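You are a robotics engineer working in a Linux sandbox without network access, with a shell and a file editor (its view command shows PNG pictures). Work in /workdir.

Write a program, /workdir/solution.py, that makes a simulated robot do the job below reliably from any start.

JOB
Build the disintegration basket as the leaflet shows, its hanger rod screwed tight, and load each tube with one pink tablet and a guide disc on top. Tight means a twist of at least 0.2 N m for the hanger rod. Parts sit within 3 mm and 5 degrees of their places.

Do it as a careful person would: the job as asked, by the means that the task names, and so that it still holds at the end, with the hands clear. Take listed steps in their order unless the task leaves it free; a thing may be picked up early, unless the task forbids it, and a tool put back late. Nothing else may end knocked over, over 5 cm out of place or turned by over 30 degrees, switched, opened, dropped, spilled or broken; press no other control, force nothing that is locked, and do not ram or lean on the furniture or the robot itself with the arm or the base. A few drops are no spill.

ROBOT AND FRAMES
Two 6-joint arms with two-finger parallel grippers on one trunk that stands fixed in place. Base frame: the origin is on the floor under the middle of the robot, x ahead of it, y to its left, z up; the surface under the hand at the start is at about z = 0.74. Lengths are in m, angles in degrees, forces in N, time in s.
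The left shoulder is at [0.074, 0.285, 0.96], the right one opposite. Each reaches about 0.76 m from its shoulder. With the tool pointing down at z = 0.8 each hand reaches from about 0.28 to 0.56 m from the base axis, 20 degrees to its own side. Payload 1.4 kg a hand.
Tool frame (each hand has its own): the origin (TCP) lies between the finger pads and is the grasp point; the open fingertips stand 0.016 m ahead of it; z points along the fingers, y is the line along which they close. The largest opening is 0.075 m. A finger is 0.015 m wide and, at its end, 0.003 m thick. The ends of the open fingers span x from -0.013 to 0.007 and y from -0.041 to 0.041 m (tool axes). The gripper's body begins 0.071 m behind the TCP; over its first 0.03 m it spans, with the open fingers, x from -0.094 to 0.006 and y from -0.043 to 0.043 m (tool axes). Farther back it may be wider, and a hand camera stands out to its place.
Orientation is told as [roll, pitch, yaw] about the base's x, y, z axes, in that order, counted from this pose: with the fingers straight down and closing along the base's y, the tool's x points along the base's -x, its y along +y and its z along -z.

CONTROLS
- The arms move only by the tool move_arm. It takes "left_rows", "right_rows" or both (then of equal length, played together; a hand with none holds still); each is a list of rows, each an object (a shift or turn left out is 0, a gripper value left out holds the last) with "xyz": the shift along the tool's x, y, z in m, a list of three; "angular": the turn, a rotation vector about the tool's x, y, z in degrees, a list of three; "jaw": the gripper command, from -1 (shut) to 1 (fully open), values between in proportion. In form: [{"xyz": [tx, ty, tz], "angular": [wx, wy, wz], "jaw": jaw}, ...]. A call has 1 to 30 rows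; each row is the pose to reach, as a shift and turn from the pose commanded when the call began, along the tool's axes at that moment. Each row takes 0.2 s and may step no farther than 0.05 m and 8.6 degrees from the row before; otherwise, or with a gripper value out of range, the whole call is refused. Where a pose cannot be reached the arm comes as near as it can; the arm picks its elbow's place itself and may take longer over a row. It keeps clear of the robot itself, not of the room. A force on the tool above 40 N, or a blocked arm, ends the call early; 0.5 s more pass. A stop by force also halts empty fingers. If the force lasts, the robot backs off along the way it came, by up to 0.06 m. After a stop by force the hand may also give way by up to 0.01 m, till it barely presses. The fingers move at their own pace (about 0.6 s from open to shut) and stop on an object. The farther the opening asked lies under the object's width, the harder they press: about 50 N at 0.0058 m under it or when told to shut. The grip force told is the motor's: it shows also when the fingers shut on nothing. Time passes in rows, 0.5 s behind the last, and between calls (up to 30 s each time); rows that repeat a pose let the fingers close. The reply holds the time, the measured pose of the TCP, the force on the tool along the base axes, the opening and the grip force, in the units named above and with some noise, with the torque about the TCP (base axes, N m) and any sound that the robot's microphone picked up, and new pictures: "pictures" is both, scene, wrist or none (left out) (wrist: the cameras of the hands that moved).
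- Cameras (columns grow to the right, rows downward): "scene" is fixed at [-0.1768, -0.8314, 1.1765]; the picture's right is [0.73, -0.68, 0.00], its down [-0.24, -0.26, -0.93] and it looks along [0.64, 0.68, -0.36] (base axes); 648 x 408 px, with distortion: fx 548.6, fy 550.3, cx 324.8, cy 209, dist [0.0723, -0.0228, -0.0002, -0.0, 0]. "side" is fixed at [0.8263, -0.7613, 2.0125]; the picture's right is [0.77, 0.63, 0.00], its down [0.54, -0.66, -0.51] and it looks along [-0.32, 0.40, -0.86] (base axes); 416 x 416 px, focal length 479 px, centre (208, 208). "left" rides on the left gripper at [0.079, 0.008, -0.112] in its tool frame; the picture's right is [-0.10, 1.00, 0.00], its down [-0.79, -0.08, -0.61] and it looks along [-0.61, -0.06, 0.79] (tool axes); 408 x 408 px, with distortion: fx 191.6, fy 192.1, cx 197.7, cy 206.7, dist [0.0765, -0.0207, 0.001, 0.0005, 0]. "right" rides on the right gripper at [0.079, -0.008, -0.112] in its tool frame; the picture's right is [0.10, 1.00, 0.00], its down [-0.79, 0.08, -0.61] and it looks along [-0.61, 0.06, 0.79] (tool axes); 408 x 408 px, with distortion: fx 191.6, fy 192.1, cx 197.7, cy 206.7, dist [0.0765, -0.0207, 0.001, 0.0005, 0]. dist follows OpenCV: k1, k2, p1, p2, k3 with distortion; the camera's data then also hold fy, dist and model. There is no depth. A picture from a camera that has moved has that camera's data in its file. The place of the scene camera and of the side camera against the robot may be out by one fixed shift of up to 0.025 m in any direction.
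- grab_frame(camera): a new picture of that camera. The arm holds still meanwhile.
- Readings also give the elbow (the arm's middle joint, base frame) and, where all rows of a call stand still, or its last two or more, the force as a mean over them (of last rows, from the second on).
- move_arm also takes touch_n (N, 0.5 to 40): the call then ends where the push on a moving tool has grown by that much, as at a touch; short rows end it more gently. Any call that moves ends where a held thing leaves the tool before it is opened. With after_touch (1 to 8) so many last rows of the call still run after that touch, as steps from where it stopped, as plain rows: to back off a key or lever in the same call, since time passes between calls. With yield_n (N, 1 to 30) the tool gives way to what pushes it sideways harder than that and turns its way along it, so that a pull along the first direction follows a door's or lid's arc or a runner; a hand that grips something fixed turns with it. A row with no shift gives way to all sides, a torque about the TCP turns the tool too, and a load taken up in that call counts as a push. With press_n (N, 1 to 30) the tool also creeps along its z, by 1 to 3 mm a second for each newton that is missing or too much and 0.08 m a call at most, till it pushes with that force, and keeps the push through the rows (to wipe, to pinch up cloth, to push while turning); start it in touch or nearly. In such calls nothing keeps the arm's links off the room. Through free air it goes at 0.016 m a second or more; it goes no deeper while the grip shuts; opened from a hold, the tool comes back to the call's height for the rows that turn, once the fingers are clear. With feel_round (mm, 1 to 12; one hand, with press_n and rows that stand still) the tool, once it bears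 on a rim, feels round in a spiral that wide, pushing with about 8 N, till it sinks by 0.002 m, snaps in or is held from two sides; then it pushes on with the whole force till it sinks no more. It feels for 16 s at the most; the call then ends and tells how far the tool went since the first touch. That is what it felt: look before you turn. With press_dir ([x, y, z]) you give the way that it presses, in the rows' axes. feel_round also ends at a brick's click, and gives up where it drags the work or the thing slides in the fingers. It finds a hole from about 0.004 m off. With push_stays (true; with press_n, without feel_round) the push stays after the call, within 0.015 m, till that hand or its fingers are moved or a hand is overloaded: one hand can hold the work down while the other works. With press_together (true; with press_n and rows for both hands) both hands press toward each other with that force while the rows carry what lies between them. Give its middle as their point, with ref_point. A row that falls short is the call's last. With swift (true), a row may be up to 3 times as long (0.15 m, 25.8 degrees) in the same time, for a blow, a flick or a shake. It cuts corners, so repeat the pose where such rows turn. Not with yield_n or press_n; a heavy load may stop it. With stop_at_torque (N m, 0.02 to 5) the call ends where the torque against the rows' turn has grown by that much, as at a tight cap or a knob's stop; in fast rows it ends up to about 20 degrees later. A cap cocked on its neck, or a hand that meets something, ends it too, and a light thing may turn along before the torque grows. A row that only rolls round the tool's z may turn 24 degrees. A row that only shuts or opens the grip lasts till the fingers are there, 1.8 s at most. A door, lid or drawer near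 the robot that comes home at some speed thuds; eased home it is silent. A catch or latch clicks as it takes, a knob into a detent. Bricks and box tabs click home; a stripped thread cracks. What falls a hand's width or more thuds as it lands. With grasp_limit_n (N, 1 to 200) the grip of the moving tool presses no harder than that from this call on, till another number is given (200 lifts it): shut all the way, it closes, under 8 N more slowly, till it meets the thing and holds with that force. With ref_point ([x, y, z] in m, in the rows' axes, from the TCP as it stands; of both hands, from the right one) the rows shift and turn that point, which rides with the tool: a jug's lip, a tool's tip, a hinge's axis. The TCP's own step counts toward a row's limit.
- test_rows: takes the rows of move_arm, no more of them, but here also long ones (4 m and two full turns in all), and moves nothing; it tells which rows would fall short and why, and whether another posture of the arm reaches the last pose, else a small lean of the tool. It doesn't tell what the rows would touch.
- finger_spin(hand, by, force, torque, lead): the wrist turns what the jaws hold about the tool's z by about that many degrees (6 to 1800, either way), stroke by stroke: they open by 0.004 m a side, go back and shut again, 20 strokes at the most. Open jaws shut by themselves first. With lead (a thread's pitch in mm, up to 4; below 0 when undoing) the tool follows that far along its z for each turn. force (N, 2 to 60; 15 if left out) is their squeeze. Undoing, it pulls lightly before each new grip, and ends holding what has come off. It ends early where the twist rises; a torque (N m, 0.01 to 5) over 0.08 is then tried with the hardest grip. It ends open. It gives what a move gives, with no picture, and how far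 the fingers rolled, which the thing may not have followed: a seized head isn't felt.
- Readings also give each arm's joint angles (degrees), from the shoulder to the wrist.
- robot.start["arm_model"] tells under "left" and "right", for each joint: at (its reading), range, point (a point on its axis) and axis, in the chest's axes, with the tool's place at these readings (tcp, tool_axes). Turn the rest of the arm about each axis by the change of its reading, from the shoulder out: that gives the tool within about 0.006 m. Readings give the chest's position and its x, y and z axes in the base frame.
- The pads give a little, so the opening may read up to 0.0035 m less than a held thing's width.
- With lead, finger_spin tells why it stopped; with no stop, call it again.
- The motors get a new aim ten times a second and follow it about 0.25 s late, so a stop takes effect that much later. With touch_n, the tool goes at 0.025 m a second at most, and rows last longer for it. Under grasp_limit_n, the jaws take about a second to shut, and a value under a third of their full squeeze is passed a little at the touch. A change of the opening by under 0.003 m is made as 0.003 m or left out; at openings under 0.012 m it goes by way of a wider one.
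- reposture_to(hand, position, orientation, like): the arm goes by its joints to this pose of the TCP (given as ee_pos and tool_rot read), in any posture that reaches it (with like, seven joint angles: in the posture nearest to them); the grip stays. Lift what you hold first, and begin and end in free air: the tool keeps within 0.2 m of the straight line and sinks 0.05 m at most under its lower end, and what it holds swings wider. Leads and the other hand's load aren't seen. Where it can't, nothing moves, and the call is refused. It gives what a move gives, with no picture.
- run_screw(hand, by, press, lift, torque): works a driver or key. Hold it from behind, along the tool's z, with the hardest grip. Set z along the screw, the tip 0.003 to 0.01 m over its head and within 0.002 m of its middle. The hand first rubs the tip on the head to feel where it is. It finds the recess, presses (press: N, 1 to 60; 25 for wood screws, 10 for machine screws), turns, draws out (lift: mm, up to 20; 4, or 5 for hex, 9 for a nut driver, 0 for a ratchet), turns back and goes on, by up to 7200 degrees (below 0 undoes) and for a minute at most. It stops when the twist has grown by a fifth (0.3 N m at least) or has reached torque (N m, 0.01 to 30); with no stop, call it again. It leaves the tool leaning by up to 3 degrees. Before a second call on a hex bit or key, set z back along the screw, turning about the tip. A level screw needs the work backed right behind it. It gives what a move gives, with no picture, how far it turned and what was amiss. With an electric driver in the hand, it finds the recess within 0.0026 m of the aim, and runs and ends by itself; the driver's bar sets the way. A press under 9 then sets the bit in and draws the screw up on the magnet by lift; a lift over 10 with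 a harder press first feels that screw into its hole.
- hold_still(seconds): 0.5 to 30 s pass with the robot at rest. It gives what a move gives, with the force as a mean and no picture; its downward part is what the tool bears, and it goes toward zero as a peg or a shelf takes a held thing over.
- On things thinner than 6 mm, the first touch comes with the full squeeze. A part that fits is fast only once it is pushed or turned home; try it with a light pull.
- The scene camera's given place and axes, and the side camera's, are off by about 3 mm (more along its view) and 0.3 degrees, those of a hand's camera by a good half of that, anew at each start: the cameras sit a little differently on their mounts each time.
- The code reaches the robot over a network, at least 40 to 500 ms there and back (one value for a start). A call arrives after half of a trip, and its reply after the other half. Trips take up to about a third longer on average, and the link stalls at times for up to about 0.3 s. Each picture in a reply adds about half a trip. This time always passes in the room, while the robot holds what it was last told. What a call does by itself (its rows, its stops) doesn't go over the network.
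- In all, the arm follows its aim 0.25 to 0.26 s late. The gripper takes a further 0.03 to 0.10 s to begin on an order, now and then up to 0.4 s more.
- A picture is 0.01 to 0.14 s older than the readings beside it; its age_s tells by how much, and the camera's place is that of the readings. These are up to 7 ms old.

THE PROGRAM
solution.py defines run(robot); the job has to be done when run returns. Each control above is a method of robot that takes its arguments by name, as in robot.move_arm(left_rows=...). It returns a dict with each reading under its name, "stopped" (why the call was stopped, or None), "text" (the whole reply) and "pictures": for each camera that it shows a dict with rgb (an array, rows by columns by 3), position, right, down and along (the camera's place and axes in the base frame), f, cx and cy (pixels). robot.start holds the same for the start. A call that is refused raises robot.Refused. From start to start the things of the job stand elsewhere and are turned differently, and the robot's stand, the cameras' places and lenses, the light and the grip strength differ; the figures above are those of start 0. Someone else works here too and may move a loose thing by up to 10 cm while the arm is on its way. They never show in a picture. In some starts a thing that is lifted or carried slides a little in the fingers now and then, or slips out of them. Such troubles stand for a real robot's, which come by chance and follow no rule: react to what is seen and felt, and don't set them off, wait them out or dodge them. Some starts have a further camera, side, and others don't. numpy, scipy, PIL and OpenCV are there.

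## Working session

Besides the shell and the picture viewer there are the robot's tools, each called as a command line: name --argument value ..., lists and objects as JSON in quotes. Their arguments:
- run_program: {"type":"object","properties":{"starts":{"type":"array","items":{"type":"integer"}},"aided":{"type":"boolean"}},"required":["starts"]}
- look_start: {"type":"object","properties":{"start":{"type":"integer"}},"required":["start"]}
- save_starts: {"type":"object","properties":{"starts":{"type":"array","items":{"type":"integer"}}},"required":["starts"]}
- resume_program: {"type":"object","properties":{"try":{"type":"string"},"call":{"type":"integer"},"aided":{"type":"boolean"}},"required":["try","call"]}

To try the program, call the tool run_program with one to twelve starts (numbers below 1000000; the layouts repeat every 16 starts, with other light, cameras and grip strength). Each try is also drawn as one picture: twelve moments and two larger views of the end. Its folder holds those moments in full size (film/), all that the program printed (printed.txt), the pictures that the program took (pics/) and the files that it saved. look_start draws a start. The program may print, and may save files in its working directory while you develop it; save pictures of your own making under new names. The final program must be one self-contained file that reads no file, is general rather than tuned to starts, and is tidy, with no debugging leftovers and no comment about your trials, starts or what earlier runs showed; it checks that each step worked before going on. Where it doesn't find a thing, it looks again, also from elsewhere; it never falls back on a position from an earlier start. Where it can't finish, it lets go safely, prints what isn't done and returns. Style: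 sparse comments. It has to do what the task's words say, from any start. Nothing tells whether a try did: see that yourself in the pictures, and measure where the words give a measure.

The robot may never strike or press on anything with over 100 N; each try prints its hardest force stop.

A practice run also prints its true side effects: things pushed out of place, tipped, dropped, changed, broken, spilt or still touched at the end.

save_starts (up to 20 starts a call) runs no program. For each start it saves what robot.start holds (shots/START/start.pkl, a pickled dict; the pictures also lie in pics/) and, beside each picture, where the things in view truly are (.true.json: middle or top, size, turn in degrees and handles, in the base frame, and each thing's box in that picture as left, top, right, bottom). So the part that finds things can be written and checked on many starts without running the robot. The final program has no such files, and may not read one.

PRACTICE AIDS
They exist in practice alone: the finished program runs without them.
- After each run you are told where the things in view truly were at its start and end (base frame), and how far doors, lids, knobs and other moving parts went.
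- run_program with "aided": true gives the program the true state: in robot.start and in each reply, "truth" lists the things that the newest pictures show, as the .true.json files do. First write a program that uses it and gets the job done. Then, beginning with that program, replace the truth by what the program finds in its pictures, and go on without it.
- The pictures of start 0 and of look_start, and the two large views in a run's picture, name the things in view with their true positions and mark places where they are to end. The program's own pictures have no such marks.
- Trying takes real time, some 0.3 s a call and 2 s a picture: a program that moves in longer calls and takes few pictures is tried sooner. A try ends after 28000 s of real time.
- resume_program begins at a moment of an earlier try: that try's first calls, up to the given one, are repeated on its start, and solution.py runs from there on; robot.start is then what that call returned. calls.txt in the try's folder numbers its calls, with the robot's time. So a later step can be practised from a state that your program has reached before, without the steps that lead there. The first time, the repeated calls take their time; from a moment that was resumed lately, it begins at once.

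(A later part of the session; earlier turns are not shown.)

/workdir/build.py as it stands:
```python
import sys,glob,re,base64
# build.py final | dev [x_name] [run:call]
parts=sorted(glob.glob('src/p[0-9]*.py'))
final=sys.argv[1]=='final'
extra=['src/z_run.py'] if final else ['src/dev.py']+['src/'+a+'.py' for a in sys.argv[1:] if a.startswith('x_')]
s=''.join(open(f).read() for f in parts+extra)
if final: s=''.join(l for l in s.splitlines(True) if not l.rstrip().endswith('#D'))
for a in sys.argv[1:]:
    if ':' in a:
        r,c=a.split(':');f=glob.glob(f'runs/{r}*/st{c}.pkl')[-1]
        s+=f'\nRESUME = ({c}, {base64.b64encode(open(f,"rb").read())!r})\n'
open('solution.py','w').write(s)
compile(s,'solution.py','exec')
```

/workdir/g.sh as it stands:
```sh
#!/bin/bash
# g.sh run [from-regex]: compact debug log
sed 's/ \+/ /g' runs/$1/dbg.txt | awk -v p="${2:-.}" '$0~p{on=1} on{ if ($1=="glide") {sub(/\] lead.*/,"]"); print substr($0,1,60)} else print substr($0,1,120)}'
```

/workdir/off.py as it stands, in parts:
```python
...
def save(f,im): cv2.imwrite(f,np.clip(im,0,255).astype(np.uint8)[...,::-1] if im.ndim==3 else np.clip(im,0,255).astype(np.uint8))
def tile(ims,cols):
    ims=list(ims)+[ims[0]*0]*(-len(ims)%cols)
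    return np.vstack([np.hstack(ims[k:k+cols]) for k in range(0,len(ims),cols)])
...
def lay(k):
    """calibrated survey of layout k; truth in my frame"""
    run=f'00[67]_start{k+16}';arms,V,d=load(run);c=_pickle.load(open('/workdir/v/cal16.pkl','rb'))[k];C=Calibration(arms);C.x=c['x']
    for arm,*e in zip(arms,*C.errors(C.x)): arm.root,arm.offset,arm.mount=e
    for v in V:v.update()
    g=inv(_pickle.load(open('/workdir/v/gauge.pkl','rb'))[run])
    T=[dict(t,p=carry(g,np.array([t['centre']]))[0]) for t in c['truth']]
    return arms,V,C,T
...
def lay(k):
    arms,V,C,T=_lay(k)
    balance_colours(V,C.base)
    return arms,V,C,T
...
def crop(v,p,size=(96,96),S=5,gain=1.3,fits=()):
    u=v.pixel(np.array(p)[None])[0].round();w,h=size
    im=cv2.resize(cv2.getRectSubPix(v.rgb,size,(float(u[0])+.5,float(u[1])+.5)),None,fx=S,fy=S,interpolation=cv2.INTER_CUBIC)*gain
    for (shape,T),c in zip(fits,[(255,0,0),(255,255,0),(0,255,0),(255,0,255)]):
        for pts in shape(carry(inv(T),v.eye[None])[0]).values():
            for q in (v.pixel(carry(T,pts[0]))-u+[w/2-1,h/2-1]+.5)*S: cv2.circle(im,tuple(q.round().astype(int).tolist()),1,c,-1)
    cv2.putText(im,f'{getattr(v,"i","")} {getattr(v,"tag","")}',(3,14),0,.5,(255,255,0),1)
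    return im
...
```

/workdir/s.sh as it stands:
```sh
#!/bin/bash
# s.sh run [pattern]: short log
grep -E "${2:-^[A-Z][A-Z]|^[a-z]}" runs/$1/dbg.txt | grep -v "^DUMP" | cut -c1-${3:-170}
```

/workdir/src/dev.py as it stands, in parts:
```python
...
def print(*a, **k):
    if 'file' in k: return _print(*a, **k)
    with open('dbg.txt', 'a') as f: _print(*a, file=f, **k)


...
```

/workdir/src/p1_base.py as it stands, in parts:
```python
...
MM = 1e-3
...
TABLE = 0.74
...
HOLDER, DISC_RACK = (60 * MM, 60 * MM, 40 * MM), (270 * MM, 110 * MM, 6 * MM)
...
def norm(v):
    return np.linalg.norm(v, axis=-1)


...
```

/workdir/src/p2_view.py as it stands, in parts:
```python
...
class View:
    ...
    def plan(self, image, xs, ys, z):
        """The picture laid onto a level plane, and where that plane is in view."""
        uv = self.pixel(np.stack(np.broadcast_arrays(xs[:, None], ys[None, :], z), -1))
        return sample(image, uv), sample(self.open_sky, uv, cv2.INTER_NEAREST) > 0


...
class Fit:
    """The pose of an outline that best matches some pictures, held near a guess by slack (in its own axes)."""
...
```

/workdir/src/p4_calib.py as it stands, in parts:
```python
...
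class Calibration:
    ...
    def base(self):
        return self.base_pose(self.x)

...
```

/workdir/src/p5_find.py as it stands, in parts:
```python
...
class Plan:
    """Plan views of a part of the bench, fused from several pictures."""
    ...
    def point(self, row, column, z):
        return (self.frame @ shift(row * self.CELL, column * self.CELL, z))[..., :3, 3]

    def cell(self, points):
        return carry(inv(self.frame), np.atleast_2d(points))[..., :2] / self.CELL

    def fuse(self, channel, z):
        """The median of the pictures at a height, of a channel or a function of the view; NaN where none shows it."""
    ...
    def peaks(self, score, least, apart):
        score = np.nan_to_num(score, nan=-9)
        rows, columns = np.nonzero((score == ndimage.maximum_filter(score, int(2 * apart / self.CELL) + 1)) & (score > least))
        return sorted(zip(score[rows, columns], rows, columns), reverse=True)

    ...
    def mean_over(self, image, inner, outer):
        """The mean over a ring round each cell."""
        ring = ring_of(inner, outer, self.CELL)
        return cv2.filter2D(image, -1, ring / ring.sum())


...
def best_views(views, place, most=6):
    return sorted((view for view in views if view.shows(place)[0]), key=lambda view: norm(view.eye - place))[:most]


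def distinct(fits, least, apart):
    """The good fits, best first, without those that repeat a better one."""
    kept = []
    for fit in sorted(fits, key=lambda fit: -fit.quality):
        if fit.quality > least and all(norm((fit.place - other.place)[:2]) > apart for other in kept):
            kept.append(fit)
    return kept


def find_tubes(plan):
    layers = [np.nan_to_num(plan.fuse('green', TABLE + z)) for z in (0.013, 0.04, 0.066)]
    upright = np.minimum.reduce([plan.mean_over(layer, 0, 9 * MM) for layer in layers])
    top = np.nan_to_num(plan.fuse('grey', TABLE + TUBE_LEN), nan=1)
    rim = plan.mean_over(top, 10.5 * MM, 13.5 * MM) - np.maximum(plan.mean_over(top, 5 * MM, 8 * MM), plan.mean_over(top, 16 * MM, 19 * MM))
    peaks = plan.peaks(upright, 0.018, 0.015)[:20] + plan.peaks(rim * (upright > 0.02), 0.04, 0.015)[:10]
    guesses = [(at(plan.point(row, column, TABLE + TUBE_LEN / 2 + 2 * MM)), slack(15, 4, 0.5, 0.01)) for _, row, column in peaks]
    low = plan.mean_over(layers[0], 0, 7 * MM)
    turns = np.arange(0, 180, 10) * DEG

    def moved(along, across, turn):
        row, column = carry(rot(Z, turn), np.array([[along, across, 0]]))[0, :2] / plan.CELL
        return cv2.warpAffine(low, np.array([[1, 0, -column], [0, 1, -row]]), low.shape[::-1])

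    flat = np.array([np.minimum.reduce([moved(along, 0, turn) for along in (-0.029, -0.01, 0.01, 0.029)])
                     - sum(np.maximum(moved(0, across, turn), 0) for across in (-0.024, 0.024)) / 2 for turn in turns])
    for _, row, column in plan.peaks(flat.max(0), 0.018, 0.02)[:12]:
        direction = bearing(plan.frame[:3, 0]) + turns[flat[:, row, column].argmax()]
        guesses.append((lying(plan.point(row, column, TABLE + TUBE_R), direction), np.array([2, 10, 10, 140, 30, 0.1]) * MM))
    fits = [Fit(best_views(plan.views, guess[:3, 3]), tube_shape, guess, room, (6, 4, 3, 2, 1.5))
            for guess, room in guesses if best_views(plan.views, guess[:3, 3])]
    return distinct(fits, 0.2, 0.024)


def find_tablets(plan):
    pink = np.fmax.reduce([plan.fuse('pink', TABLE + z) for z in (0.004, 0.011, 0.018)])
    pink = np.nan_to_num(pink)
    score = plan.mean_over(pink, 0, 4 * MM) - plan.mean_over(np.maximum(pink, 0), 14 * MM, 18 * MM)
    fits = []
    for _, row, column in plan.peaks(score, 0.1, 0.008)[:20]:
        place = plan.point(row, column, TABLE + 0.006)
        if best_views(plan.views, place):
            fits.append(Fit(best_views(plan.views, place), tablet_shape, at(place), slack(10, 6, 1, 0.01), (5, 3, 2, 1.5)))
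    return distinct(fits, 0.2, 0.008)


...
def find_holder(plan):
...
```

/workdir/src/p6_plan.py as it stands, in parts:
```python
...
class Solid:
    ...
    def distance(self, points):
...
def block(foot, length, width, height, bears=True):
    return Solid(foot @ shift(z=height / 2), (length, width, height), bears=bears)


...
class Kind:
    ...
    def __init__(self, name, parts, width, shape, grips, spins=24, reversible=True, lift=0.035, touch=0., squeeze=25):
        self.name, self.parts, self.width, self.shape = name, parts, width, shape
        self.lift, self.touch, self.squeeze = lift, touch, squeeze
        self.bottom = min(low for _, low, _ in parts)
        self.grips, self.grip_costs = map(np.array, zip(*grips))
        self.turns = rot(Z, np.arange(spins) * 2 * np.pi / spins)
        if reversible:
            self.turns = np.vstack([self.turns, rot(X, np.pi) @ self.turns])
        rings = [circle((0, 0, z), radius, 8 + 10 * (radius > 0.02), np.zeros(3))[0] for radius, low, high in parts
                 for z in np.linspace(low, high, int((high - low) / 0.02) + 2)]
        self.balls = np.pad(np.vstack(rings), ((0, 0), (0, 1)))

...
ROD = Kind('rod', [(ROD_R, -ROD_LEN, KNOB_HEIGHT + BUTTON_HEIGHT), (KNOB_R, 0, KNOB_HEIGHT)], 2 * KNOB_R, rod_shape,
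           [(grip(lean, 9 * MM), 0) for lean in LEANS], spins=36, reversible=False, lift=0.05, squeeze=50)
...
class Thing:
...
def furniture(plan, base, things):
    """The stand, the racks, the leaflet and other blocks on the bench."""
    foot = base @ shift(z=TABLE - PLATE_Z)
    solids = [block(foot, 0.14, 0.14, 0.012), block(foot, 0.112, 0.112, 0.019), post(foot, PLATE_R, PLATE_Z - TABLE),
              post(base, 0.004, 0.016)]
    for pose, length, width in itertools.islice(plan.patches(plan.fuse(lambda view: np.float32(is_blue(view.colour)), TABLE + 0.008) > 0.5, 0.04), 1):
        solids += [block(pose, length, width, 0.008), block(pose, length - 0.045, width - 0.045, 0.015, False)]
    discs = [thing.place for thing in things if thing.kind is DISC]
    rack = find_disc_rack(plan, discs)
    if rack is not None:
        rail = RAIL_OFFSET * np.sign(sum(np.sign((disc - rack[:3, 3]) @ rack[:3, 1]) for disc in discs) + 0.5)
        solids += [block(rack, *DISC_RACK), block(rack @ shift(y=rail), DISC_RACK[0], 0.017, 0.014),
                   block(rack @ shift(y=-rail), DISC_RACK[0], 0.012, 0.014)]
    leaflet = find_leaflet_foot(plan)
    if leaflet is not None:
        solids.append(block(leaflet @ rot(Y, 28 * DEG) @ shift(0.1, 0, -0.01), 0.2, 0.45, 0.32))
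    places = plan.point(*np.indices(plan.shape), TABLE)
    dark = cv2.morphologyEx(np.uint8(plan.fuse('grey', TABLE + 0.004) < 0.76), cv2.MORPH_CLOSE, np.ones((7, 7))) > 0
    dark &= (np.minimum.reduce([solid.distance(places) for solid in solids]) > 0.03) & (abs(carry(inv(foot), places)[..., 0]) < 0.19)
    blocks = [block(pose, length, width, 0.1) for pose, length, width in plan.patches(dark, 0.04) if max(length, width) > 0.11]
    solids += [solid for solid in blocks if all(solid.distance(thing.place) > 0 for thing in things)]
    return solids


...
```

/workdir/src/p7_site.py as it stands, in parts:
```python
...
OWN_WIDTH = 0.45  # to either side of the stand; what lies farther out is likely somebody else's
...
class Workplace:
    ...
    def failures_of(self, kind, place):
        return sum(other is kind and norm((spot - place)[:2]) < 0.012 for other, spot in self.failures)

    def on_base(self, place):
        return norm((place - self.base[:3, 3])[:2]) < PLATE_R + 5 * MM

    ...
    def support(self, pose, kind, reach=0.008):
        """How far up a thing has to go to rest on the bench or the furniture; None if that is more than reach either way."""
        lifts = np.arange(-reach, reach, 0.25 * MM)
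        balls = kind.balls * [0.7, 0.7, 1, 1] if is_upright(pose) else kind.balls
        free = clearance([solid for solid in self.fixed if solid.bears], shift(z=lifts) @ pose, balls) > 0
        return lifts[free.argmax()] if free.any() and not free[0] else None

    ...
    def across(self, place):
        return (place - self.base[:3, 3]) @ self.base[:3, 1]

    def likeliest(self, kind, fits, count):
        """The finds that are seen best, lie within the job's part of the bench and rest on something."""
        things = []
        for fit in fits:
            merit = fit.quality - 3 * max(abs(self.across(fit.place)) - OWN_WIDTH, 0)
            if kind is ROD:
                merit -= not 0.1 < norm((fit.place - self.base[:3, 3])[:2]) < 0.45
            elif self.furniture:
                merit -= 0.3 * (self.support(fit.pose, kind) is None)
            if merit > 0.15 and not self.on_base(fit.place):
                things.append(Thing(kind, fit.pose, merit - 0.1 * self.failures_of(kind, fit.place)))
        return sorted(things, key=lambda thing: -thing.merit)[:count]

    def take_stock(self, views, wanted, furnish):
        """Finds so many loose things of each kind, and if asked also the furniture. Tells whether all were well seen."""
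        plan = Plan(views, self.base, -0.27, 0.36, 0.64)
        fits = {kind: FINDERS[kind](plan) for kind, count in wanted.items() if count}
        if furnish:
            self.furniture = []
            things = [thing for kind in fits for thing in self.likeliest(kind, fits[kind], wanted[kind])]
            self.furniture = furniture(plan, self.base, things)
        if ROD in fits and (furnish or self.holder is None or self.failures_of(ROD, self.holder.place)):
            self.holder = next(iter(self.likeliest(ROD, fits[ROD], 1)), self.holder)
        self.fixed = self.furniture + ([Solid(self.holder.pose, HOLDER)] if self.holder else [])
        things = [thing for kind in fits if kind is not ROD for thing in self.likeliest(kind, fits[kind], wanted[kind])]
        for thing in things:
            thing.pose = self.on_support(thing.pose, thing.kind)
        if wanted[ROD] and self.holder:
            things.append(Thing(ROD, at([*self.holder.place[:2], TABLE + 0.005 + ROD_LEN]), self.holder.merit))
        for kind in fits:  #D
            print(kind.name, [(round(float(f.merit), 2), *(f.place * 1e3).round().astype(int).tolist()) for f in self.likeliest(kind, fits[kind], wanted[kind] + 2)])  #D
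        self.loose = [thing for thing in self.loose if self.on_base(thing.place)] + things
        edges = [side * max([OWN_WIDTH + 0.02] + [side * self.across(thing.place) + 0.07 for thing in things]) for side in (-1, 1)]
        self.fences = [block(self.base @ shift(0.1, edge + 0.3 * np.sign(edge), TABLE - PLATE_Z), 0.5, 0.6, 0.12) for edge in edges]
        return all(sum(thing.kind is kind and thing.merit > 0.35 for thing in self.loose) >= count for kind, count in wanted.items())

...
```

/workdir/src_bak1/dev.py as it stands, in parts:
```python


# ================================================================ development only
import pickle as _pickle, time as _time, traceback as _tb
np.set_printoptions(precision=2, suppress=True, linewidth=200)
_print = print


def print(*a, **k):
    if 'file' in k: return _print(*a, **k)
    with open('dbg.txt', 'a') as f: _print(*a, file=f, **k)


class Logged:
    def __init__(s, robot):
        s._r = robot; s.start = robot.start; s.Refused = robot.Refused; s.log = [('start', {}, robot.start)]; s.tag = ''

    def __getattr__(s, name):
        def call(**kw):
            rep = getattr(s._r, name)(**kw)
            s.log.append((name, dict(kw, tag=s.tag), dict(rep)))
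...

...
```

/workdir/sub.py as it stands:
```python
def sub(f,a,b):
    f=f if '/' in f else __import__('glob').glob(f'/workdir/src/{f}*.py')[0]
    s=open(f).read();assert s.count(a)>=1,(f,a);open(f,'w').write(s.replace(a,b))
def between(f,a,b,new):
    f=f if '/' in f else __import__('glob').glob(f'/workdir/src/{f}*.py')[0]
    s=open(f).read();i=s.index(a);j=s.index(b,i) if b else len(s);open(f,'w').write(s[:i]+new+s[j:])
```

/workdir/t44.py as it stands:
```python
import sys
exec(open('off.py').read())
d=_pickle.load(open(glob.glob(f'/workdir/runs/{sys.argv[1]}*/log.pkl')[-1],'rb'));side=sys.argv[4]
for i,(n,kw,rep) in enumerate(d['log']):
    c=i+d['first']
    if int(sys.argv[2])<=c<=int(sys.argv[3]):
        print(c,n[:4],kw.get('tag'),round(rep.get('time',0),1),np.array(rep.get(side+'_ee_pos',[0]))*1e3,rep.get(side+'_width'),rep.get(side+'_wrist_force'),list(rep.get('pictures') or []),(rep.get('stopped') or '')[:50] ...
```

View /workdir/v/a.png

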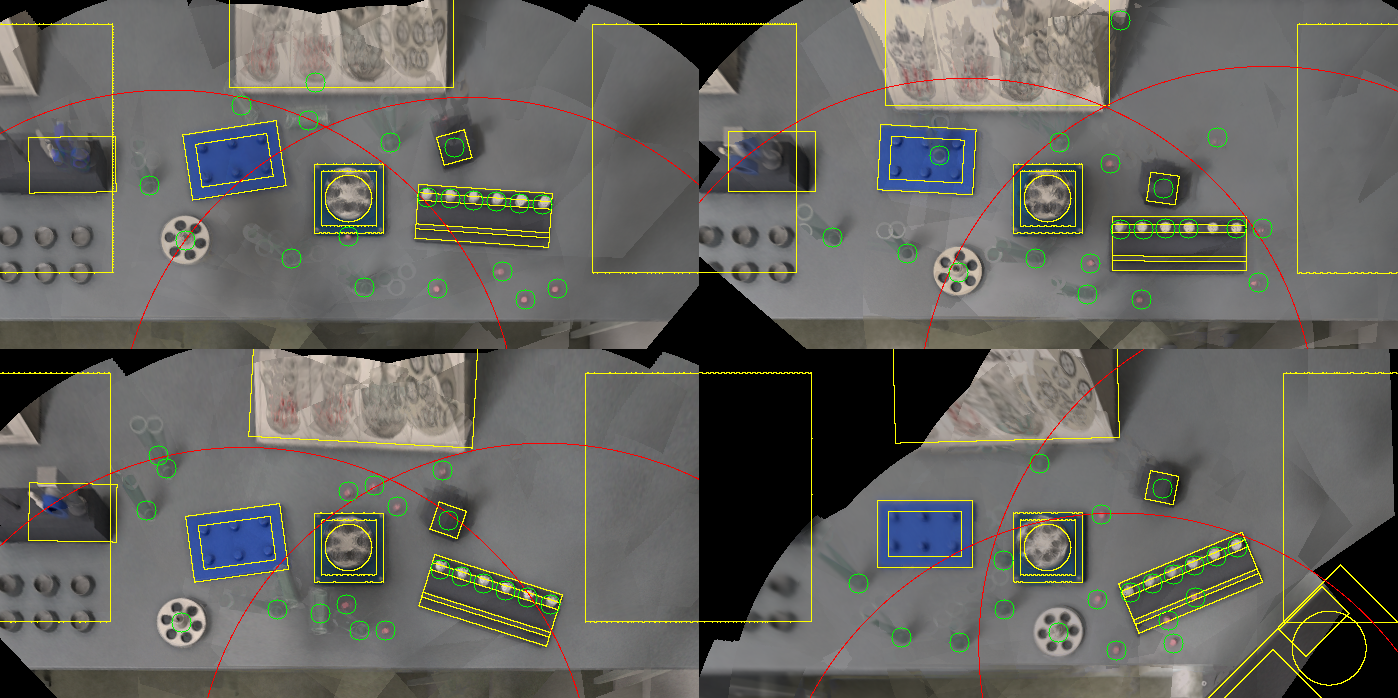

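```bash
cd /workdir && cat > e.py <<'E'
from sub import *
import re
between('p5',"def distinct(","def find_tubes","")
s=open('src/p5_find.py').read()
s=re.sub(r"return distinct\(fits, [^)]*\)","return fits",s)
s=s.replace("""    fits = [Fit(best_views(plan.views, guess[:3, 3]), tube_shape, guess, room, (6, 4, 3, 2, 1.5))
            for guess, room in guesses if best_views(plan.views, guess[:3, 3])]
    return fits""","""    return [Fit(best_views(plan.views, guess[:3, 3]), tube_shape, guess, room, (6, 4, 3, 2, 1.5))
            for guess, room in guesses if best_views(plan.views, guess[:3, 3])]""")
open('src/p5_find.py','w').write(s)
sub('p6',"0.2, 0.45, 0.32))","0.2, 0.45, 0.32, False))")
sub('p6',"block(pose, length, width, 0.1) for","block(pose, length, width, 0.1, False) for")
between('p7',"    def likeliest(","    def take_stock",'''    def merit(self, kind, fit):
        """High for a find that is well seen, lies within the job's part of the bench and rests on something."""
        merit = fit.quality - 3 * max(abs(self.across(fit.place)) - OWN_WIDTH, 0) - self.on_base(fit.place)
        if kind is ROD:
            return merit - (not 0.1 < norm((fit.place - self.base[:3, 3])[:2]) < 0.45)
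        if self.furniture:
            merit -= 0.3 * (self.support(fit.pose, kind) is None)
            merit -= 0.5 * any(solid.distance(fit.place) < 4 * MM for solid in self.fixed if solid.half[2] > 0.015)
        return merit

    def likeliest(self, kind, fits, count):
        """The best of the finds, without those that repeat a better one."""
        things = []
        for thing in sorted((Thing(kind, fit.pose, self.merit(kind, fit)) for fit in fits), key=lambda thing: -thing.merit):
            if thing.merit > 0.15 and all(norm((thing.place - other.place)[:2]) > kind.apart for other in things):
                things.append(thing)
        return sorted(things, key=lambda thing: 0.1 * self.failures_of(kind, thing.place) - thing.merit)[:count]

''')
sub('p6',"        self.bottom = min(low","        self.apart = 0.05 if not reversible else 0.85 * width\n        self.bottom = min(low")
E
python3 e.py; python3 t47.py 5 7 13 0 2>&1 | cut -c1-150; grep -i -E "side|broke|effect" runs/027_start32/printed.txt | head -5; tail -5 runs/027_start32/printed.txt | cut -c1-300
```

```text
layout 5 base [ 0.55 -0.06  0.77] [np.float64(0.6), np.float64(0.55)]
  tube [706.7   20.16 753.24] lying 0.59 [inf inf] [0.697, 0.728] basket [ 2.53  1.4  -0.24] 90
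  tube [737.58 154.46 753.21] lying 0.51 [inf inf] [0.685, 0.821] basket [ 2.15  0.99 -0.21] 90
  tablet [474.32 -59.85 743.01] up 0.56 [inf inf] [0.542, 0.485] pink t [0.61 0.28 2.99] 90
  tablet [ 708.76 -255.51  743.18] up 0.4 [inf inf] [0.847, 0.658] basket [-44.14 111.23  35.82] 0
layout 7 base [0.51 0.13 0.77] [np.float64(0.49), np.float64(0.62)]
layout 13 base [0.56 0.09 0.77] [np.float64(0.54), np.float64(0.63)]
  tube [743.03 468.64 754.33] lying 0.27 [inf inf] [0.706, 1.027] basket [-27.46 -12.35  24.67] 0
  tablet [681.55  37.89 743.18] up 0.72 [10.8  inf] [0.677, 0.706] pink t [ 1.9   2.57 -0.18] 0
  tablet [710.39 -99.75 743.22] up 0.6 [ inf 13.1] [0.766, 0.678] pink t [ 2.35  2.05 -0.22] 0
layout 0 base [ 0.55 -0.11  0.77] [np.float64(0.64), np.float64(0.52)]
  rod [ 274.24 -290.31  830.  ] up 0.21 [3.3 1.5] [0.63, 0.209] basket [ 62.05 135.98 -51.  ] 0
undone ['6 x tablet to be put in', '6 x disc to be put in', 'the rod to be screwed tight']
```

```bash
cd /workdir && cat > t48.py <<'E'
import sys
exec(open('off.py').read())
arms,V,C,T=lay(0)
plan=Plan(V,C.base,-.27,.36,.64)
fs=find_holder(plan)
for f in sorted(fs,key=lambda f:-f.quality)[:4]: print(round(f.quality,2),f.place)
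top = np.nan_to_num(plan.fuse('grey', TABLE + HOLDER[2]), nan=1)
foot = np.nan_to_num(plan.fuse('grey', TABLE + 0.004), nan=1)
grey = np.clip(np.maximum(top, foot), 0.5, 1.1)
block_ = plan.mean_over(grey, 0.05, 0.065) - plan.mean_over(grey, 0, 0.026)
hole = np.minimum(plan.mean_over(top, 0.011, 0.02), 0.85) - plan.mean_over(top, 0, 0.005)
r,c=plan.cell(np.array([.637,-.328,.78]))[0].astype(int)
print(block_[r-8:r+9:2,c-8:c+9:2].max(),hole[r-6:r+7,c-6:c+7].max(),[(round(s,3),plan.point(a,b,0)[:2]) for s,a,b in plan.peaks(np.minimum(hole, 0.4 * block_) + 0.2 * hole, 0.02, 0.015)[:8]])
ims=[crop(v,[.637,-.328,.78],(70,70),3) for v in best_views(V,np.array([.637,-.328,.78]),5)]
ims.append(cv2.resize(np.dstack([top[r-35:r+35,c-35:c+35]*150]*3),(210,210)))
save('v/a.png',tile(ims,6))
E
python3 t48.py
```

```text
0.41 [0.59 0.39 0.76]
0.36 [ 0.51 -0.17  0.76]
0.33 [0.62 0.38 0.76]
0.32 [0.61 0.38 0.76]
0.24795604 0.10859549 [(np.float32(0.157), array([0.62, 0.38])), (np.float32(0.152), array([ 0.28, -0.04])), (np.float32(0.147), array([ 0.28, -0.29])), (np.float32(0.142), array([0.28, 0.17])), (np.float32(0.141), array([ 0.28, -0.44])), (np.float32(0.141), array([ 0.28, -0.42])), (np.float32(0.14), array([ 0.51, -0.17])), (np.float32(0.138), array([0.59, 0.38]))]
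```

View /workdir/v/a.png

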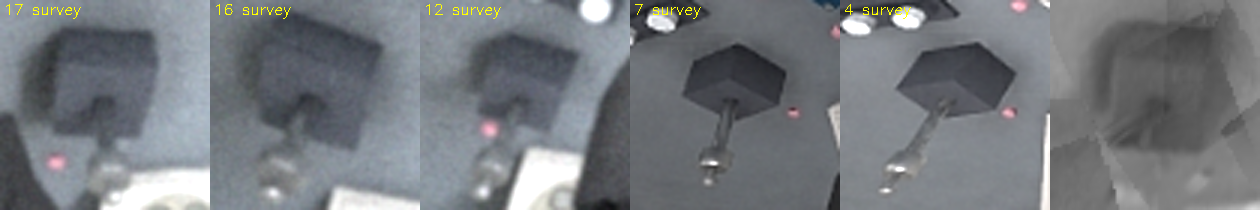

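```bash
cd /workdir && cat > e.py <<'E'
from sub import *
sub('p5',"""    fits = []
    for _, row, column in plan.peaks(np.minimum(hole, 0.4 * block) + 0.2 * hole, 0.02, 0.015)[:8]:""","""    away = norm((plan.point(*np.indices(plan.shape), TABLE) - plan.middle)[..., :2])
    fits = []
    for _, row, column in plan.peaks((np.minimum(hole, 0.4 * block) + 0.2 * hole) * (away > 0.1) * (away < 0.45), 0.02, 0.015)[:16]:""")
sub('p7','''        if kind is ROD:
            return merit - (not 0.1 < norm((fit.place - self.base[:3, 3])[:2]) < 0.45)
        if self.furniture:''','''        if self.furniture and kind is not ROD:''')
E
python3 e.py; cat > t48.py <<'E'
import sys
exec(open('off.py').read())
for k in range(16):
    arms,V,C,T=lay(k)
    plan=Plan(V,C.base,-.27,.36,.64)
    fs=sorted(find_holder(plan),key=lambda f:-f.quality);b=fs[0];o=next(f for f in fs if norm(f.place-b.place)>.04)
    print(k,round(b.quality,2),b.place,round(o.quality,2),o.place,flush=True)
E
python3 t48.py; python3 build.py dev
```

```text
0 0.67 [ 0.64 -0.33  0.76] 0.31 [ 0.5  -0.29  0.76]
1 0.63 [ 0.6  -0.22  0.76] 0.42 [ 0.17 -0.19  0.76]
2 0.65 [ 0.58 -0.22  0.76] 0.31 [ 0.34 -0.16  0.76]
3 0.46 [ 0.58 -0.27  0.76] 0.41 [ 0.16 -0.21  0.76]
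4 0.63 [0.65 0.05 0.76] 0.25 [ 0.85 -0.04  0.76]
5 0.66 [ 0.65 -0.27  0.76] 0.28 [ 0.91 -0.27  0.76]
6 0.71 [ 0.64 -0.1   0.76] 0.33 [ 0.86 -0.19  0.76]
7 0.6 [ 0.53 -0.1   0.76] 0.3 [ 0.41 -0.22  0.76]
8 0.72 [ 0.6  -0.24  0.76] 0.4 [ 0.85 -0.31  0.76]
9 0.73 [ 0.61 -0.25  0.76] 0.44 [ 0.4  -0.3   0.76]
10 0.62 [ 0.53 -0.14  0.76] 0.39 [ 0.18 -0.18  0.76]
11 0.78 [ 0.57 -0.23  0.76] 0.38 [ 0.36 -0.25  0.76]
12 0.72 [ 0.56 -0.25  0.76] 0.33 [ 0.4  -0.29  0.76]
13 0.57 [ 0.61 -0.11  0.76] 0.47 [ 0.91 -0.16  0.76]
14 0.73 [ 0.55 -0.15  0.76] 0.35 [ 0.17 -0.19  0.76]
15 0.4 [ 0.52 -0.29  0.76] 0.3 [ 0.78 -0.36  0.76]
```

run_program --starts '[48,49,51,54]' --aided true

```text
start 48: the program ran to its end; ended at 2554 s after 1164 calls; force stops 0; side effects: none; picture: runs/030_start48/film.png
truly, at the start (base frame, m): basket tube middle [0.68, 0.086, 0.779], turned 146.0 degrees; pink test tablet middle [0.734, -0.351, 0.743], turned -115.0 degrees; guide disc middle [0.542, -0.288, 0.759], turned -98.0 degrees; basket tube middle [0.439, -0.025, 0.779], turned 42.0 degrees; pink test tablet middle [0.368, -0.539, 0.743], turned -32.0 degrees; guide disc middle [0.536, -0.334, 0.759], turned -98.0 degrees; basket tube middle [0.34, -0.152, 0.779], turned 23.0 degrees; pink test tablet middle [0.504, -0.211, 0.743], turned -119.0 degrees; guide disc middle [0.529, -0.379, 0.759], turned -98.0 degrees; basket tube middle [0.628, 0.224, 0.779], turned -88.0 degrees; pink test tablet middle [0.573, -0.21, 0.743], turned 88.0 degrees; guide disc middle [0.523, -0.425, 0.759], turned -98.0 degrees; basket tube middle [0.448, 0.175, 0.753], turned -107.0 degrees; pink test tablet middle [0.404, -0.155, 0.743], turned 12.0 degrees; guide disc middle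 [0.517, -0.47, 0.759], turned -98.0 degrees; basket tube middle [0.554, 0.061, 0.787], turned 120.0 degrees
truly, at the end (base frame, m): basket tube middle [0.523, -0.125, 0.799], turned 105.0 degrees; guide disc middle [0.542, -0.288, 0.759], turned -98.0 degrees; basket tube middle [0.577, -0.094, 0.799], turned 71.0 degrees; pink test tablet middle [0.546, -0.08, 0.763], turned 146.0 degrees; guide disc middle [0.536, -0.334, 0.759], turned -98.0 degrees; basket tube middle [0.577, -0.125, 0.799], turned 12.0 degrees; pink test tablet middle [0.523, -0.127, 0.763], turned -100.0 degrees; guide disc middle [0.529, -0.379, 0.759], turned -98.0 degrees; basket tube middle [0.523, -0.094, 0.799], turned -87.0 degrees; pink test tablet middle [0.525, -0.095, 0.763], turned 90.0 degrees; guide disc middle [0.523, -0.425, 0.759], turned -98.0 degrees; basket tube middle [0.55, -0.141, 0.799], turned 143.0 degrees; guide disc middle [0.517, -0.47, 0.759], turned -98.0 degrees; basket tube middle [0.55, -0.078, 0.799], turned 60.0 degrees; pink test tablet middle [0.551, -0.142, 0.763], turned 55.0 degrees; guide disc middle [0.51, -0.516, 0.759], turned -98.0 degrees
undone ['1 x tablet to be put in', '6 x disc to be put in']

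start 49: the program ran to its end; ended at 2674 s after 1105 calls; force stops 0; side effects: none; picture: runs/030_start49/film.png
truly, at the start (base frame, m): basket tube middle [0.637, 0.297, 0.779], turned 123.0 degrees; pink test tablet middle [0.325, 0.004, 0.743], turned 130.0 degrees; guide disc middle [0.389, -0.171, 0.759], turned -77.0 degrees; basket tube middle [0.428, 0.116, 0.779], turned 140.0 degrees; pink test tablet middle [0.528, -0.242, 0.743], turned 159.0 degrees; guide disc middle [0.399, -0.216, 0.759], turned -77.0 degrees; basket tube middle [0.596, -0.061, 0.779], turned 158.0 degrees; pink test tablet middle [0.503, -0.126, 0.743], turned 41.0 degrees; guide disc middle [0.41, -0.261, 0.759], turned -77.0 degrees; basket tube middle [0.52, 0.389, 0.779], turned 62.0 degrees; pink test tablet middle [0.373, -0.252, 0.749], turned -6.0 degrees; guide disc middle [0.42, -0.306, 0.759], turned -77.0 degrees; basket tube middle [0.276, 0.033, 0.779], turned -45.0 degrees; pink test tablet middle [0.266, -0.331, 0.743], turned -142.0 degrees; guide disc middle [0.43, -0.351, 0.759], turned -77.0 degrees; basket tube middle [0.5, 0.103, 0.779], turned -65.0 degrees
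truly, at the end (base frame, m): basket tube middle [0.423, -0.025, 0.799], turned 61.0 degrees; guide disc middle [0.389, -0.171, 0.759], turned -77.0 degrees; basket tube middle [0.477, 0.004, 0.799], turned 126.0 degrees; guide disc middle [0.4, -0.216, 0.759], turned -77.0 degrees; basket tube middle [0.449, -0.041, 0.799], turned 163.0 degrees; pink test tablet middle [0.45, 0.021, 0.763], turned 109.0 degrees; guide disc middle [0.41, -0.261, 0.759], turned -77.0 degrees; basket tube middle [0.476, -0.027, 0.799], turned -30.0 degrees; guide disc middle [0.42, -0.306, 0.759], turned -77.0 degrees; basket tube middle [0.424, 0.006, 0.799], turned -89.0 degrees; guide disc middle [0.43, -0.351, 0.759], turned -77.0 degrees; basket tube middle [0.451, 0.02, 0.799], turned -76.0 degrees; pink test tablet middle [0.422, 0.005, 0.769], turned 57.0 degrees; guide disc middle [0.44, -0.395, 0.759], turned -77.0 degrees; top plate middle [0.45, -0.01, 0.845], turned 149.0 degrees; hanger rod middle [0.45, -0.01, 0.83], turned -82.0 degrees
undone ['1 x tablet to be put in', '6 x disc to be put in']

start 51: the program ran to its end; ended at 2221 s after 1048 calls; force stops 0; side effects: none; picture: runs/030_start51/film.png
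truly, at the start (base frame, m): basket tube middle [0.599, 0.355, 0.779], turned -152.0 degrees; pink test tablet middle [0.311, 0.127, 0.743], turned -34.0 degrees; guide disc middle [0.381, -0.206, 0.759], turned -88.0 degrees; basket tube middle [0.271, 0.078, 0.779], turned -8.0 degrees; pink test tablet middle [0.499, -0.454, 0.743], turned -50.0 degrees; guide disc middle [0.382, -0.252, 0.759], turned -88.0 degrees; basket tube middle [0.576, -0.006, 0.779], turned -153.0 degrees; pink test tablet middle [0.495, -0.403, 0.743], turned -1.0 degrees; guide disc middle [0.383, -0.298, 0.759], turned -88.0 degrees; basket tube middle [0.586, 0.138, 0.753], turned 88.0 degrees; pink test tablet middle [0.56, -0.116, 0.743], turned -83.0 degrees; guide disc middle [0.384, -0.344, 0.759], turned -88.0 degrees; basket tube middle [0.525, 0.267, 0.787], turned -158.0 degrees; pink test tablet middle [0.459, -0.27, 0.743], turned -175.0 degrees; guide disc middle [0.386, -0.39, 0.759], turned -88.0 degrees; basket tube middle [0.478, 0.047, 0.779], turned -69.0 degrees
truly, at the end (base frame, m): basket tube middle [0.45, -0.092, 0.799], turned -153.0 degrees; guide disc middle [0.381, -0.206, 0.759], turned -88.0 degrees; basket tube middle [0.476, -0.045, 0.799], turned 2.0 degrees; pink test tablet middle [0.477, -0.076, 0.763], turned -69.0 degrees; guide disc middle [0.382, -0.252, 0.759], turned -88.0 degrees; basket tube middle [0.424, -0.045, 0.799], turned -154.0 degrees; pink test tablet middle [0.451, -0.029, 0.763], turned 97.0 degrees; guide disc middle [0.383, -0.298, 0.759], turned -88.0 degrees; basket tube middle [0.423, -0.076, 0.799], turned -148.0 degrees; pink test tablet middle [0.425, -0.042, 0.769], turned -85.0 degrees; guide disc middle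 [0.384, -0.344, 0.759], turned -88.0 degrees; basket tube middle [0.451, -0.029, 0.799], turned 167.0 degrees; pink test tablet middle [0.478, -0.045, 0.763], turned -143.0 degrees; guide disc middle [0.386, -0.39, 0.759], turned -88.0 degrees; basket tube middle [0.476, -0.076, 0.799], turned -80.0 degrees; guide disc middle [0.387, -0.436, 0.759], turned -88.0 degrees
undone ['1 x tablet to be put in', '6 x disc to be put in']

start 54: the program ran to its end; ended at 2146 s after 1145 calls; force stops 0; side effects: none; picture: runs/030_start54/film.png
truly, at the start (base frame, m): basket tube middle [0.451, 0.358, 0.753], turned 89.0 degrees; pink test tablet middle [0.427, 0.129, 0.743], turned -91.0 degrees; guide disc middle [0.504, -0.096, 0.759], turned -94.0 degrees; basket tube middle [0.625, 0.009, 0.779], turned 22.0 degrees; pink test tablet middle [0.384, 0.062, 0.743], turned -110.0 degrees; guide disc middle [0.501, -0.142, 0.759], turned -94.0 degrees; basket tube middle [0.339, 0.164, 0.779], turned 57.0 degrees; pink test tablet middle [0.377, -0.276, 0.743], turned -142.0 degrees; guide disc middle [0.498, -0.188, 0.759], turned -94.0 degrees; basket tube middle [0.355, 0.396, 0.779], turned -162.0 degrees; pink test tablet middle [0.405, -0.404, 0.743], turned 0.0 degrees; guide disc middle [0.495, -0.234, 0.759], turned -94.0 degrees; basket tube middle [0.63, 0.073, 0.779], turned 125.0 degrees; pink test tablet middle [0.56, -0.322, 0.743], turned -118.0 degrees; guide disc middle [0.492, -0.28, 0.759], turned -94.0 degrees; basket tube middle [0.497, 0.164, 0.779], turned -167.0 degrees
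truly, at the end (base frame, m): basket tube middle [0.473, 0.055, 0.799], turned -36.0 degrees; guide disc middle [0.473, 0.055, 0.771], turned -79.0 degrees; basket tube middle [0.474, 0.024, 0.799], turned 42.0 degrees; guide disc middle [0.527, 0.024, 0.771], turned -64.0 degrees; basket tube middle [0.527, 0.024, 0.799], turned 67.0 degrees; guide disc middle [0.5, 0.07, 0.771], turned -124.0 degrees; basket tube middle [0.527, 0.054, 0.799], turned 148.0 degrees; pink test tablet middle [0.529, 0.055, 0.763], turned 40.0 degrees; guide disc middle [0.5, 0.009, 0.771], turned -13.0 degrees; basket tube middle [0.5, 0.07, 0.799], turned 114.0 degrees; guide disc middle [0.473, 0.023, 0.771], turned -66.0 degrees; basket tube middle [0.5, 0.009, 0.799], turned 172.0 degrees; guide disc middle [0.527, 0.055, 0.771], turned -66.0 degrees; top plate middle [0.5, 0.04, 0.845], turned -90.0 degrees; hanger rod middle [0.5, 0.039, 0.83], turned -62.0 degrees; collection cup middle [0.422, 0.576, 0.746], turned -90.0 degrees
undone []
```

```bash
cd /workdir; for r in 48 49 51 54; do echo == $r; ./s.sh 030_start$r "^SETB|^TABLET|^  pink" 90 | awk '!s[substr($0,1,30)]++' | head -32; done
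```

```text
== 48
TABLET 5 [ 400.26 -157.31  743.22] ('right', 4.7, True, 25, 25) call 486
  pink 0
TABLET 2 [ 500.36 -214.75  743.12] ('right', 4.8, True, 30, 30) call 507
TABLET 3 [ 648.68 -206.51  743.23] ('right', 5.7, True, 30, 30) call 534
TABLET 0 [ 360.14 -530.01  743.17] ('right', 5.9, True, 30, 30) call 555
TABLET 1 [ 360.71 -542.4   743.16] ('right', 5.6, True, 25, 25) call 576
SETBACK the tablet is not where it was call 578
TABLET 1 [ 567.61 -214.21  743.02] ('right', 6.3, True, 30, 30) call 594
TABLET 4 [ 726.78 -356.03  743.18] ('right', 9.8, True, 45, 45) call 616
SETBACK the right arm was stopped: stopped in row 4 (right hand): the held thing left the 
SETBACK no tablet is in sight call 677
== 49
TABLET 5 [ 364.19 -252.46  749.2 ] ('right', 4.3, True, 20, 20) call 476
  pink 0
TABLET 4 [317.17   4.7  743.07] ('left', 4.4, True, 20, 20) call 497
TABLET 2 [ 520.26 -242.68  743.16] ('right', 4.8, True, 30, 30) call 521
TABLET 0 [ 495.94 -126.43  743.07] ('right', 4.9, True, 20, 20) call 543
TABLET 1 [ 257.26 -331.35  743.14] ('right', 5.1, True, 0, 0) call 565
  pink 51
SETBACK the tablet missed its tube call 589
TABLET 1 [470.47 -34.98 846.92] ('right', 5.6, True, 30, 30) call 606
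SETBACK the tablet is not where it was call 608
TABLET 1 [ 333.91 -318.64  749.08] ('right', 5.8, True, 25, 25) call 643
SETBACK no tablet is in sight call 664
== 51
TABLET 5 [ 440.89 -275.52  743.18] ('right', 4.0, True, 15, 15) call 431
  pink 0
TABLET 0 [ 476.41 -409.28  743.05] ('right', 4.4, True, 10, 10) call 451
TABLET 4 [ 479.45 -460.21  743.05] ('right', 4.5, True, 10, 10) call 475
TABLET 2 [293.94 123.32 743.03] ('right', 4.8, True, 30, 30) call 496
TABLET 1 [ 237.61 -274.81  743.18] ('right', 5.1, True, 0, 0) call 517
  pink 54
SETBACK the tablet missed its tube call 537
TABLET 1 [461.49 -89.55 847.59] ('right', 5.1, True, 0, 0) call 555
SETBACK the tablet is not where it was call 557
TABLET 1 [ 543.72 -121.73  743.04] ('right', 5.7, True, 25, 25) call 591
SETBACK no tablet is in sight call 613
== 54
SETBACK no top plate is in sight call 278
TABLET 1 [386.35  60.53 743.14] ('left', 4.7, True, 30, 30) call 477
  pink 0
TABLET 2 [ 376.54 -277.72  743.03] ('right', 4.8, True, 30, 30) call 500
TABLET 4 [429.03 127.94 743.09] ('left', 5.1, True, 25, 25) call 523
TABLET 3 [ 559.88 -324.57  743.23] ('right', 5.8, True, 25, 25) call 545
TABLET 5 [ 404.68 -406.12  743.04] ('right', 6.6, True, 30, 30) call 569
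TABLET 0 [ 648.78 -203.95  743.15] ('right', 7.4, True, 35, 35) call 595
SETBACK the disc does not go in call 927
```

```bash
cd /workdir && ./g.sh 030_start48 "^TABLET 4" | head -42; python3 t44.py 030_start48 628 645 right tablet | cut -c1-190; ./g.sh 030_start54 "^TUBE" | grep -n -E "^(TUBE|TOP|SET|tube|top|rod)| sight top" | head -20
```

```text
TABLET 4 [ 726.78 -356.03 743.18] ('right', 9.8, True, 45, 45) call 616
 go right 3 -0.0003 [ 720. -357. 793.] [ -7. 74. 39. 24. -12. -13.]
 sight tablet 1.0 28 [-0.79 -0.8 -0.85]
 glide [-2.57 0.14 -5.15 -0.01 0.81 0.11]
 glide [ 1.32 -0.54 2.52 -0.18 -0.22 0.04]
 glide [ 0.61 -0.36 3.9 -0.16 -0.32 0.04]
 sight tablet 0.59 33 [ 0.14 0.42 -0.57]
 glide [-1.96 -0.5 -1.71 -0.12 -0.02 0.05]
 glide [ 2.24 -1. 5.14 -0.16 -0.63 0.01]
 glide [-1.74 -0.43 -2.65 -0.03 -0.2 -0.1 ]
 glide [ 1.48 0.05 3.14 -0.11 -0.62 -0.07]
 glide [ 0.97 0.17 2.04 -0.11 -0.62 -0.07]
 glide [ 0.24 0.41 1.71 -0.09 -0.71 -0.07]
 tips -2.9258078772883582 [ 0.24 0.41 -4.29]
 width 0.0111 22.7
 glide [-0.71 0.37 -9.93 0.08 -0.1 0.08]
 go right 2 -0.002 [ 570. -135. 897.] [ 11. 38. 81. 27. -32. -38.]
 load [8. 1.] [ 1.03 -0.04 0.58] [-0.02 1.19 0.02]
 top plate 0.96 175 [ 0.23 -1.23 -1.36] [ 0.18 0.25 -0.95]
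 glide [-0.51 -1.55 -0.03 -0.03 0.03 0.31]
 glide [ 1.45 -1.18 7.26 0.18 -0.78 0.16]
 glide [-0.61 -1.24 1.32 -0.01 -0.25 -0.51]
 glide [-0.15 -0.25 -0.02 0.02 -0.2 -0.44]
 load [6. 0.75] [ 1. -0.04 0.67] [-0.02 -1.78 0.02]
 top plate 0.46 66 [-0.79 0.96 -1.06] [-0.32 -0. -0.56]
 glide [-0.78 -0.29 -1.37 0.16 0.25 -0.8 ]
 load [5. 0.71] [0.13 0.04 0.12] [-0.01 -1.24 0.01]
 top plate 0.66 96 [ 0.2 1.02 -2.02] [ 0.11 -0.14 -0.71]
 glide [-0.22 0.72 1.02 -0.15 -0.19 -0.1 ]
 load [8. 1.] [ 1.13 -0.04 0.64] [-0.01 1.26 0.01]
 top plate 0.57 85 [ 0.27 0.15 -1.53] [-0.27 -0.55 -0.47]
 glide [-3.01 0.12 0.46 -0.32 0.79 0.33]
SETBACK the right arm was stopped: stopped in row 4 (right hand): the held thing left the tool; the commanded pose is no
DUMP 642
 glide [-0.15 1.1 -5.01 -0.23 0.41 -0.2 ]
 go right 2 -0.0017 [ 323. -342. 980.] [-9. 8. 97. 76. 0. 0.]
 go right 2 -0.005 [ 314. -221. 980.] [18. 8. 97. 76. -0. -0.]
 go right 2 -0.002 [ 242. -107. 980.] [47. 7. 97. 76. -0. -0.]
 go right 2 -0.002 [346. 41. 980.] [50. 36. 57. 73. -0. -0.]
 go right 2 -0.005 [433. -56. 980.] [33. 36. 57. 73. -0. -0.]
 go right 2 -0.005 [ 490. -181. 980.] [16. 36. 57. 73. -0. -0.]
 go right 2 -0.005 [ 505. -333. 980.] [-4. 36. 57. 73. 0. 0.]
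628 move at 1196.8 [ 724.8 -353.6  766.7] 0.0221 [2.4, -0.7, 1.7] []  [[734.0, -351.0, 743.0], [546.0, -80.0, 763.0]]
629 grab at 0 [0.] None None ['right']  [[734.0, -351.0, 743.0], [546.0, -80.0, 763.0]]
630 move at 1199.5 [ 725.5 -352.8  766.8] 0.0111 [-4.9, 0.5, 1.5] []  [[734.0, -350.0, 743.0], [546.0, -80.0, 763.0]]
631 move at 1201.3 [ 724.5 -352.4  800. ] 0.0111 [4.0, -0.9, -0.3] []  [[733.0, -350.0, 775.0], [546.0, -80.0, 763.0]]
632 move gate 1204.4 [ 573.5 -133.3  900.3] 0.0111 [-5.9, 2.0, -0.1] ['right']  [[579.0, -125.0, 878.0], [546.0, -80.0, 763.0]]
633 move low 1205.7 [ 571.4 -133.3  885.6] 0.0111 [1.8, -0.1, 0.0] []  [[578.0, -126.0, 863.0], [546.0, -80.0, 763.0]]
634 move low 1207.0 [ 572.6 -131.5  882. ] 0.0111 [-0.1, -0.2, 0.0] []  [[580.0, -125.0, 860.0], [546.0, -80.0, 763.0]]
635 move low 1208.2 [ 570.6 -131.2  871.1] 0.0111 [-0.2, -0.6, 1.5] []  [[578.0, -126.0, 849.0], [546.0, -80.0, 763.0]]
636 move low 1209.3 [ 571.1 -130.2  865.8] 0.0111 [2.1, -0.5, 0.6] []  [[578.0, -124.0, 843.0], [546.0, -80.0, 763.0]]
637 grab low 0 [0.] None None ['right']  [[578.0, -124.0, 843.0], [546.0, -80.0, 763.0]]
638 move low 1211.8 [ 569.6 -127.7  865. ] 0.0111 [0.9, -0.5, -0.2] []  [[577.0, -122.0, 843.0], [546.0, -80.0, 763.0]]
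639 grab low 0 [0.] None None ['right']  [[577.0, -122.0, 843.0], [546.0, -80.0, 763.0]]
640 move low 1214.3 [ 571.2 -127.5  866.4] 0.0111 [0.3, 0.6, 1.4] []  [[578.0, -121.0, 844.0], [546.0, -80.0, 763.0]]
641 grab low 0 [0.] None None ['right']  [[578.0, -121.0, 844.0], [546.0, -80.0, 763.0]]
642 move low 1215.6 [ 569.5 -130.7  866.5] 0.0 [-0.4, 0.4, 2.4] [] stopped in row 4 (right hand): the held thing left [[582.0, -127.0, 766.0], [546.0, -80.0, 763.0]]
643 move low 1217.3 [ 568.4 -126.9  895.3] 0.0 [-0.6, 0.6, -1.4] []  [[582.0, -127.0, 766.0], [546.0, -80.0, 763.0]]
644 move low 1221.2 [ 328.6 -342.1  977.6] 0.0 [1.4, 1.8, 0.4] ['right']  [[582.0, -127.0, 766.0], [546.0, -80.0, 763.0]]
645 move low 1223.5 [ 316.7 -214.6  980.5] 0.0 [0.5, 1.3, 0.7] ['right']  [[582.0, -127.0, 766.0], [546.0, -80.0, 763.0]]
1:TUBE 5 [359.18 396.92 779.01] ('left', 3.2, True, 35, 35) call 51
44:TUBE 4 [342.03 163.22 778.81] ('right', 4.7, True, 35, 35) call 84
83:TUBE 3 [499.62 162.55 778.91] ('right', 4.4, True, 40, 40) call 116
128:TUBE 0 [632.78 69.93 778.82] ('left', 3.8, True, 35, 35) call 151
166:TUBE 2 [626.49 5.89 778.97] ('left', 5.4, True, 45, 45) call 183
221:TUBE 1 [455.45 357.14 752.81] ('left', 5.1, False, 29, 60) call 224
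247:TUBE 1 [337.66 129.05 779. ] ('right', 5.9, True, 40, 40) call 246
287:SETBACK no top plate is in sight call 278
305:top plate [(0.96, 386, 300, 747)]
306:rod [(0.84, 645, -95, 760), (0.3, 862, -176, 760), (0.29, 455, -323, 760)]
309:TOP PLATE 0 [385.99 299.53 749.32] ('left', 3.2, True, 30, 30) call 295
311: sight top plate 0.94 188 [-0.44 -0.25 -0.47]
315: sight top plate 0.91 335 [ 0.22 -0.24 -0.49]
1032:SETBACK the disc does not go in call 927
1219:SETBACK the disc does not go in call 1084
```

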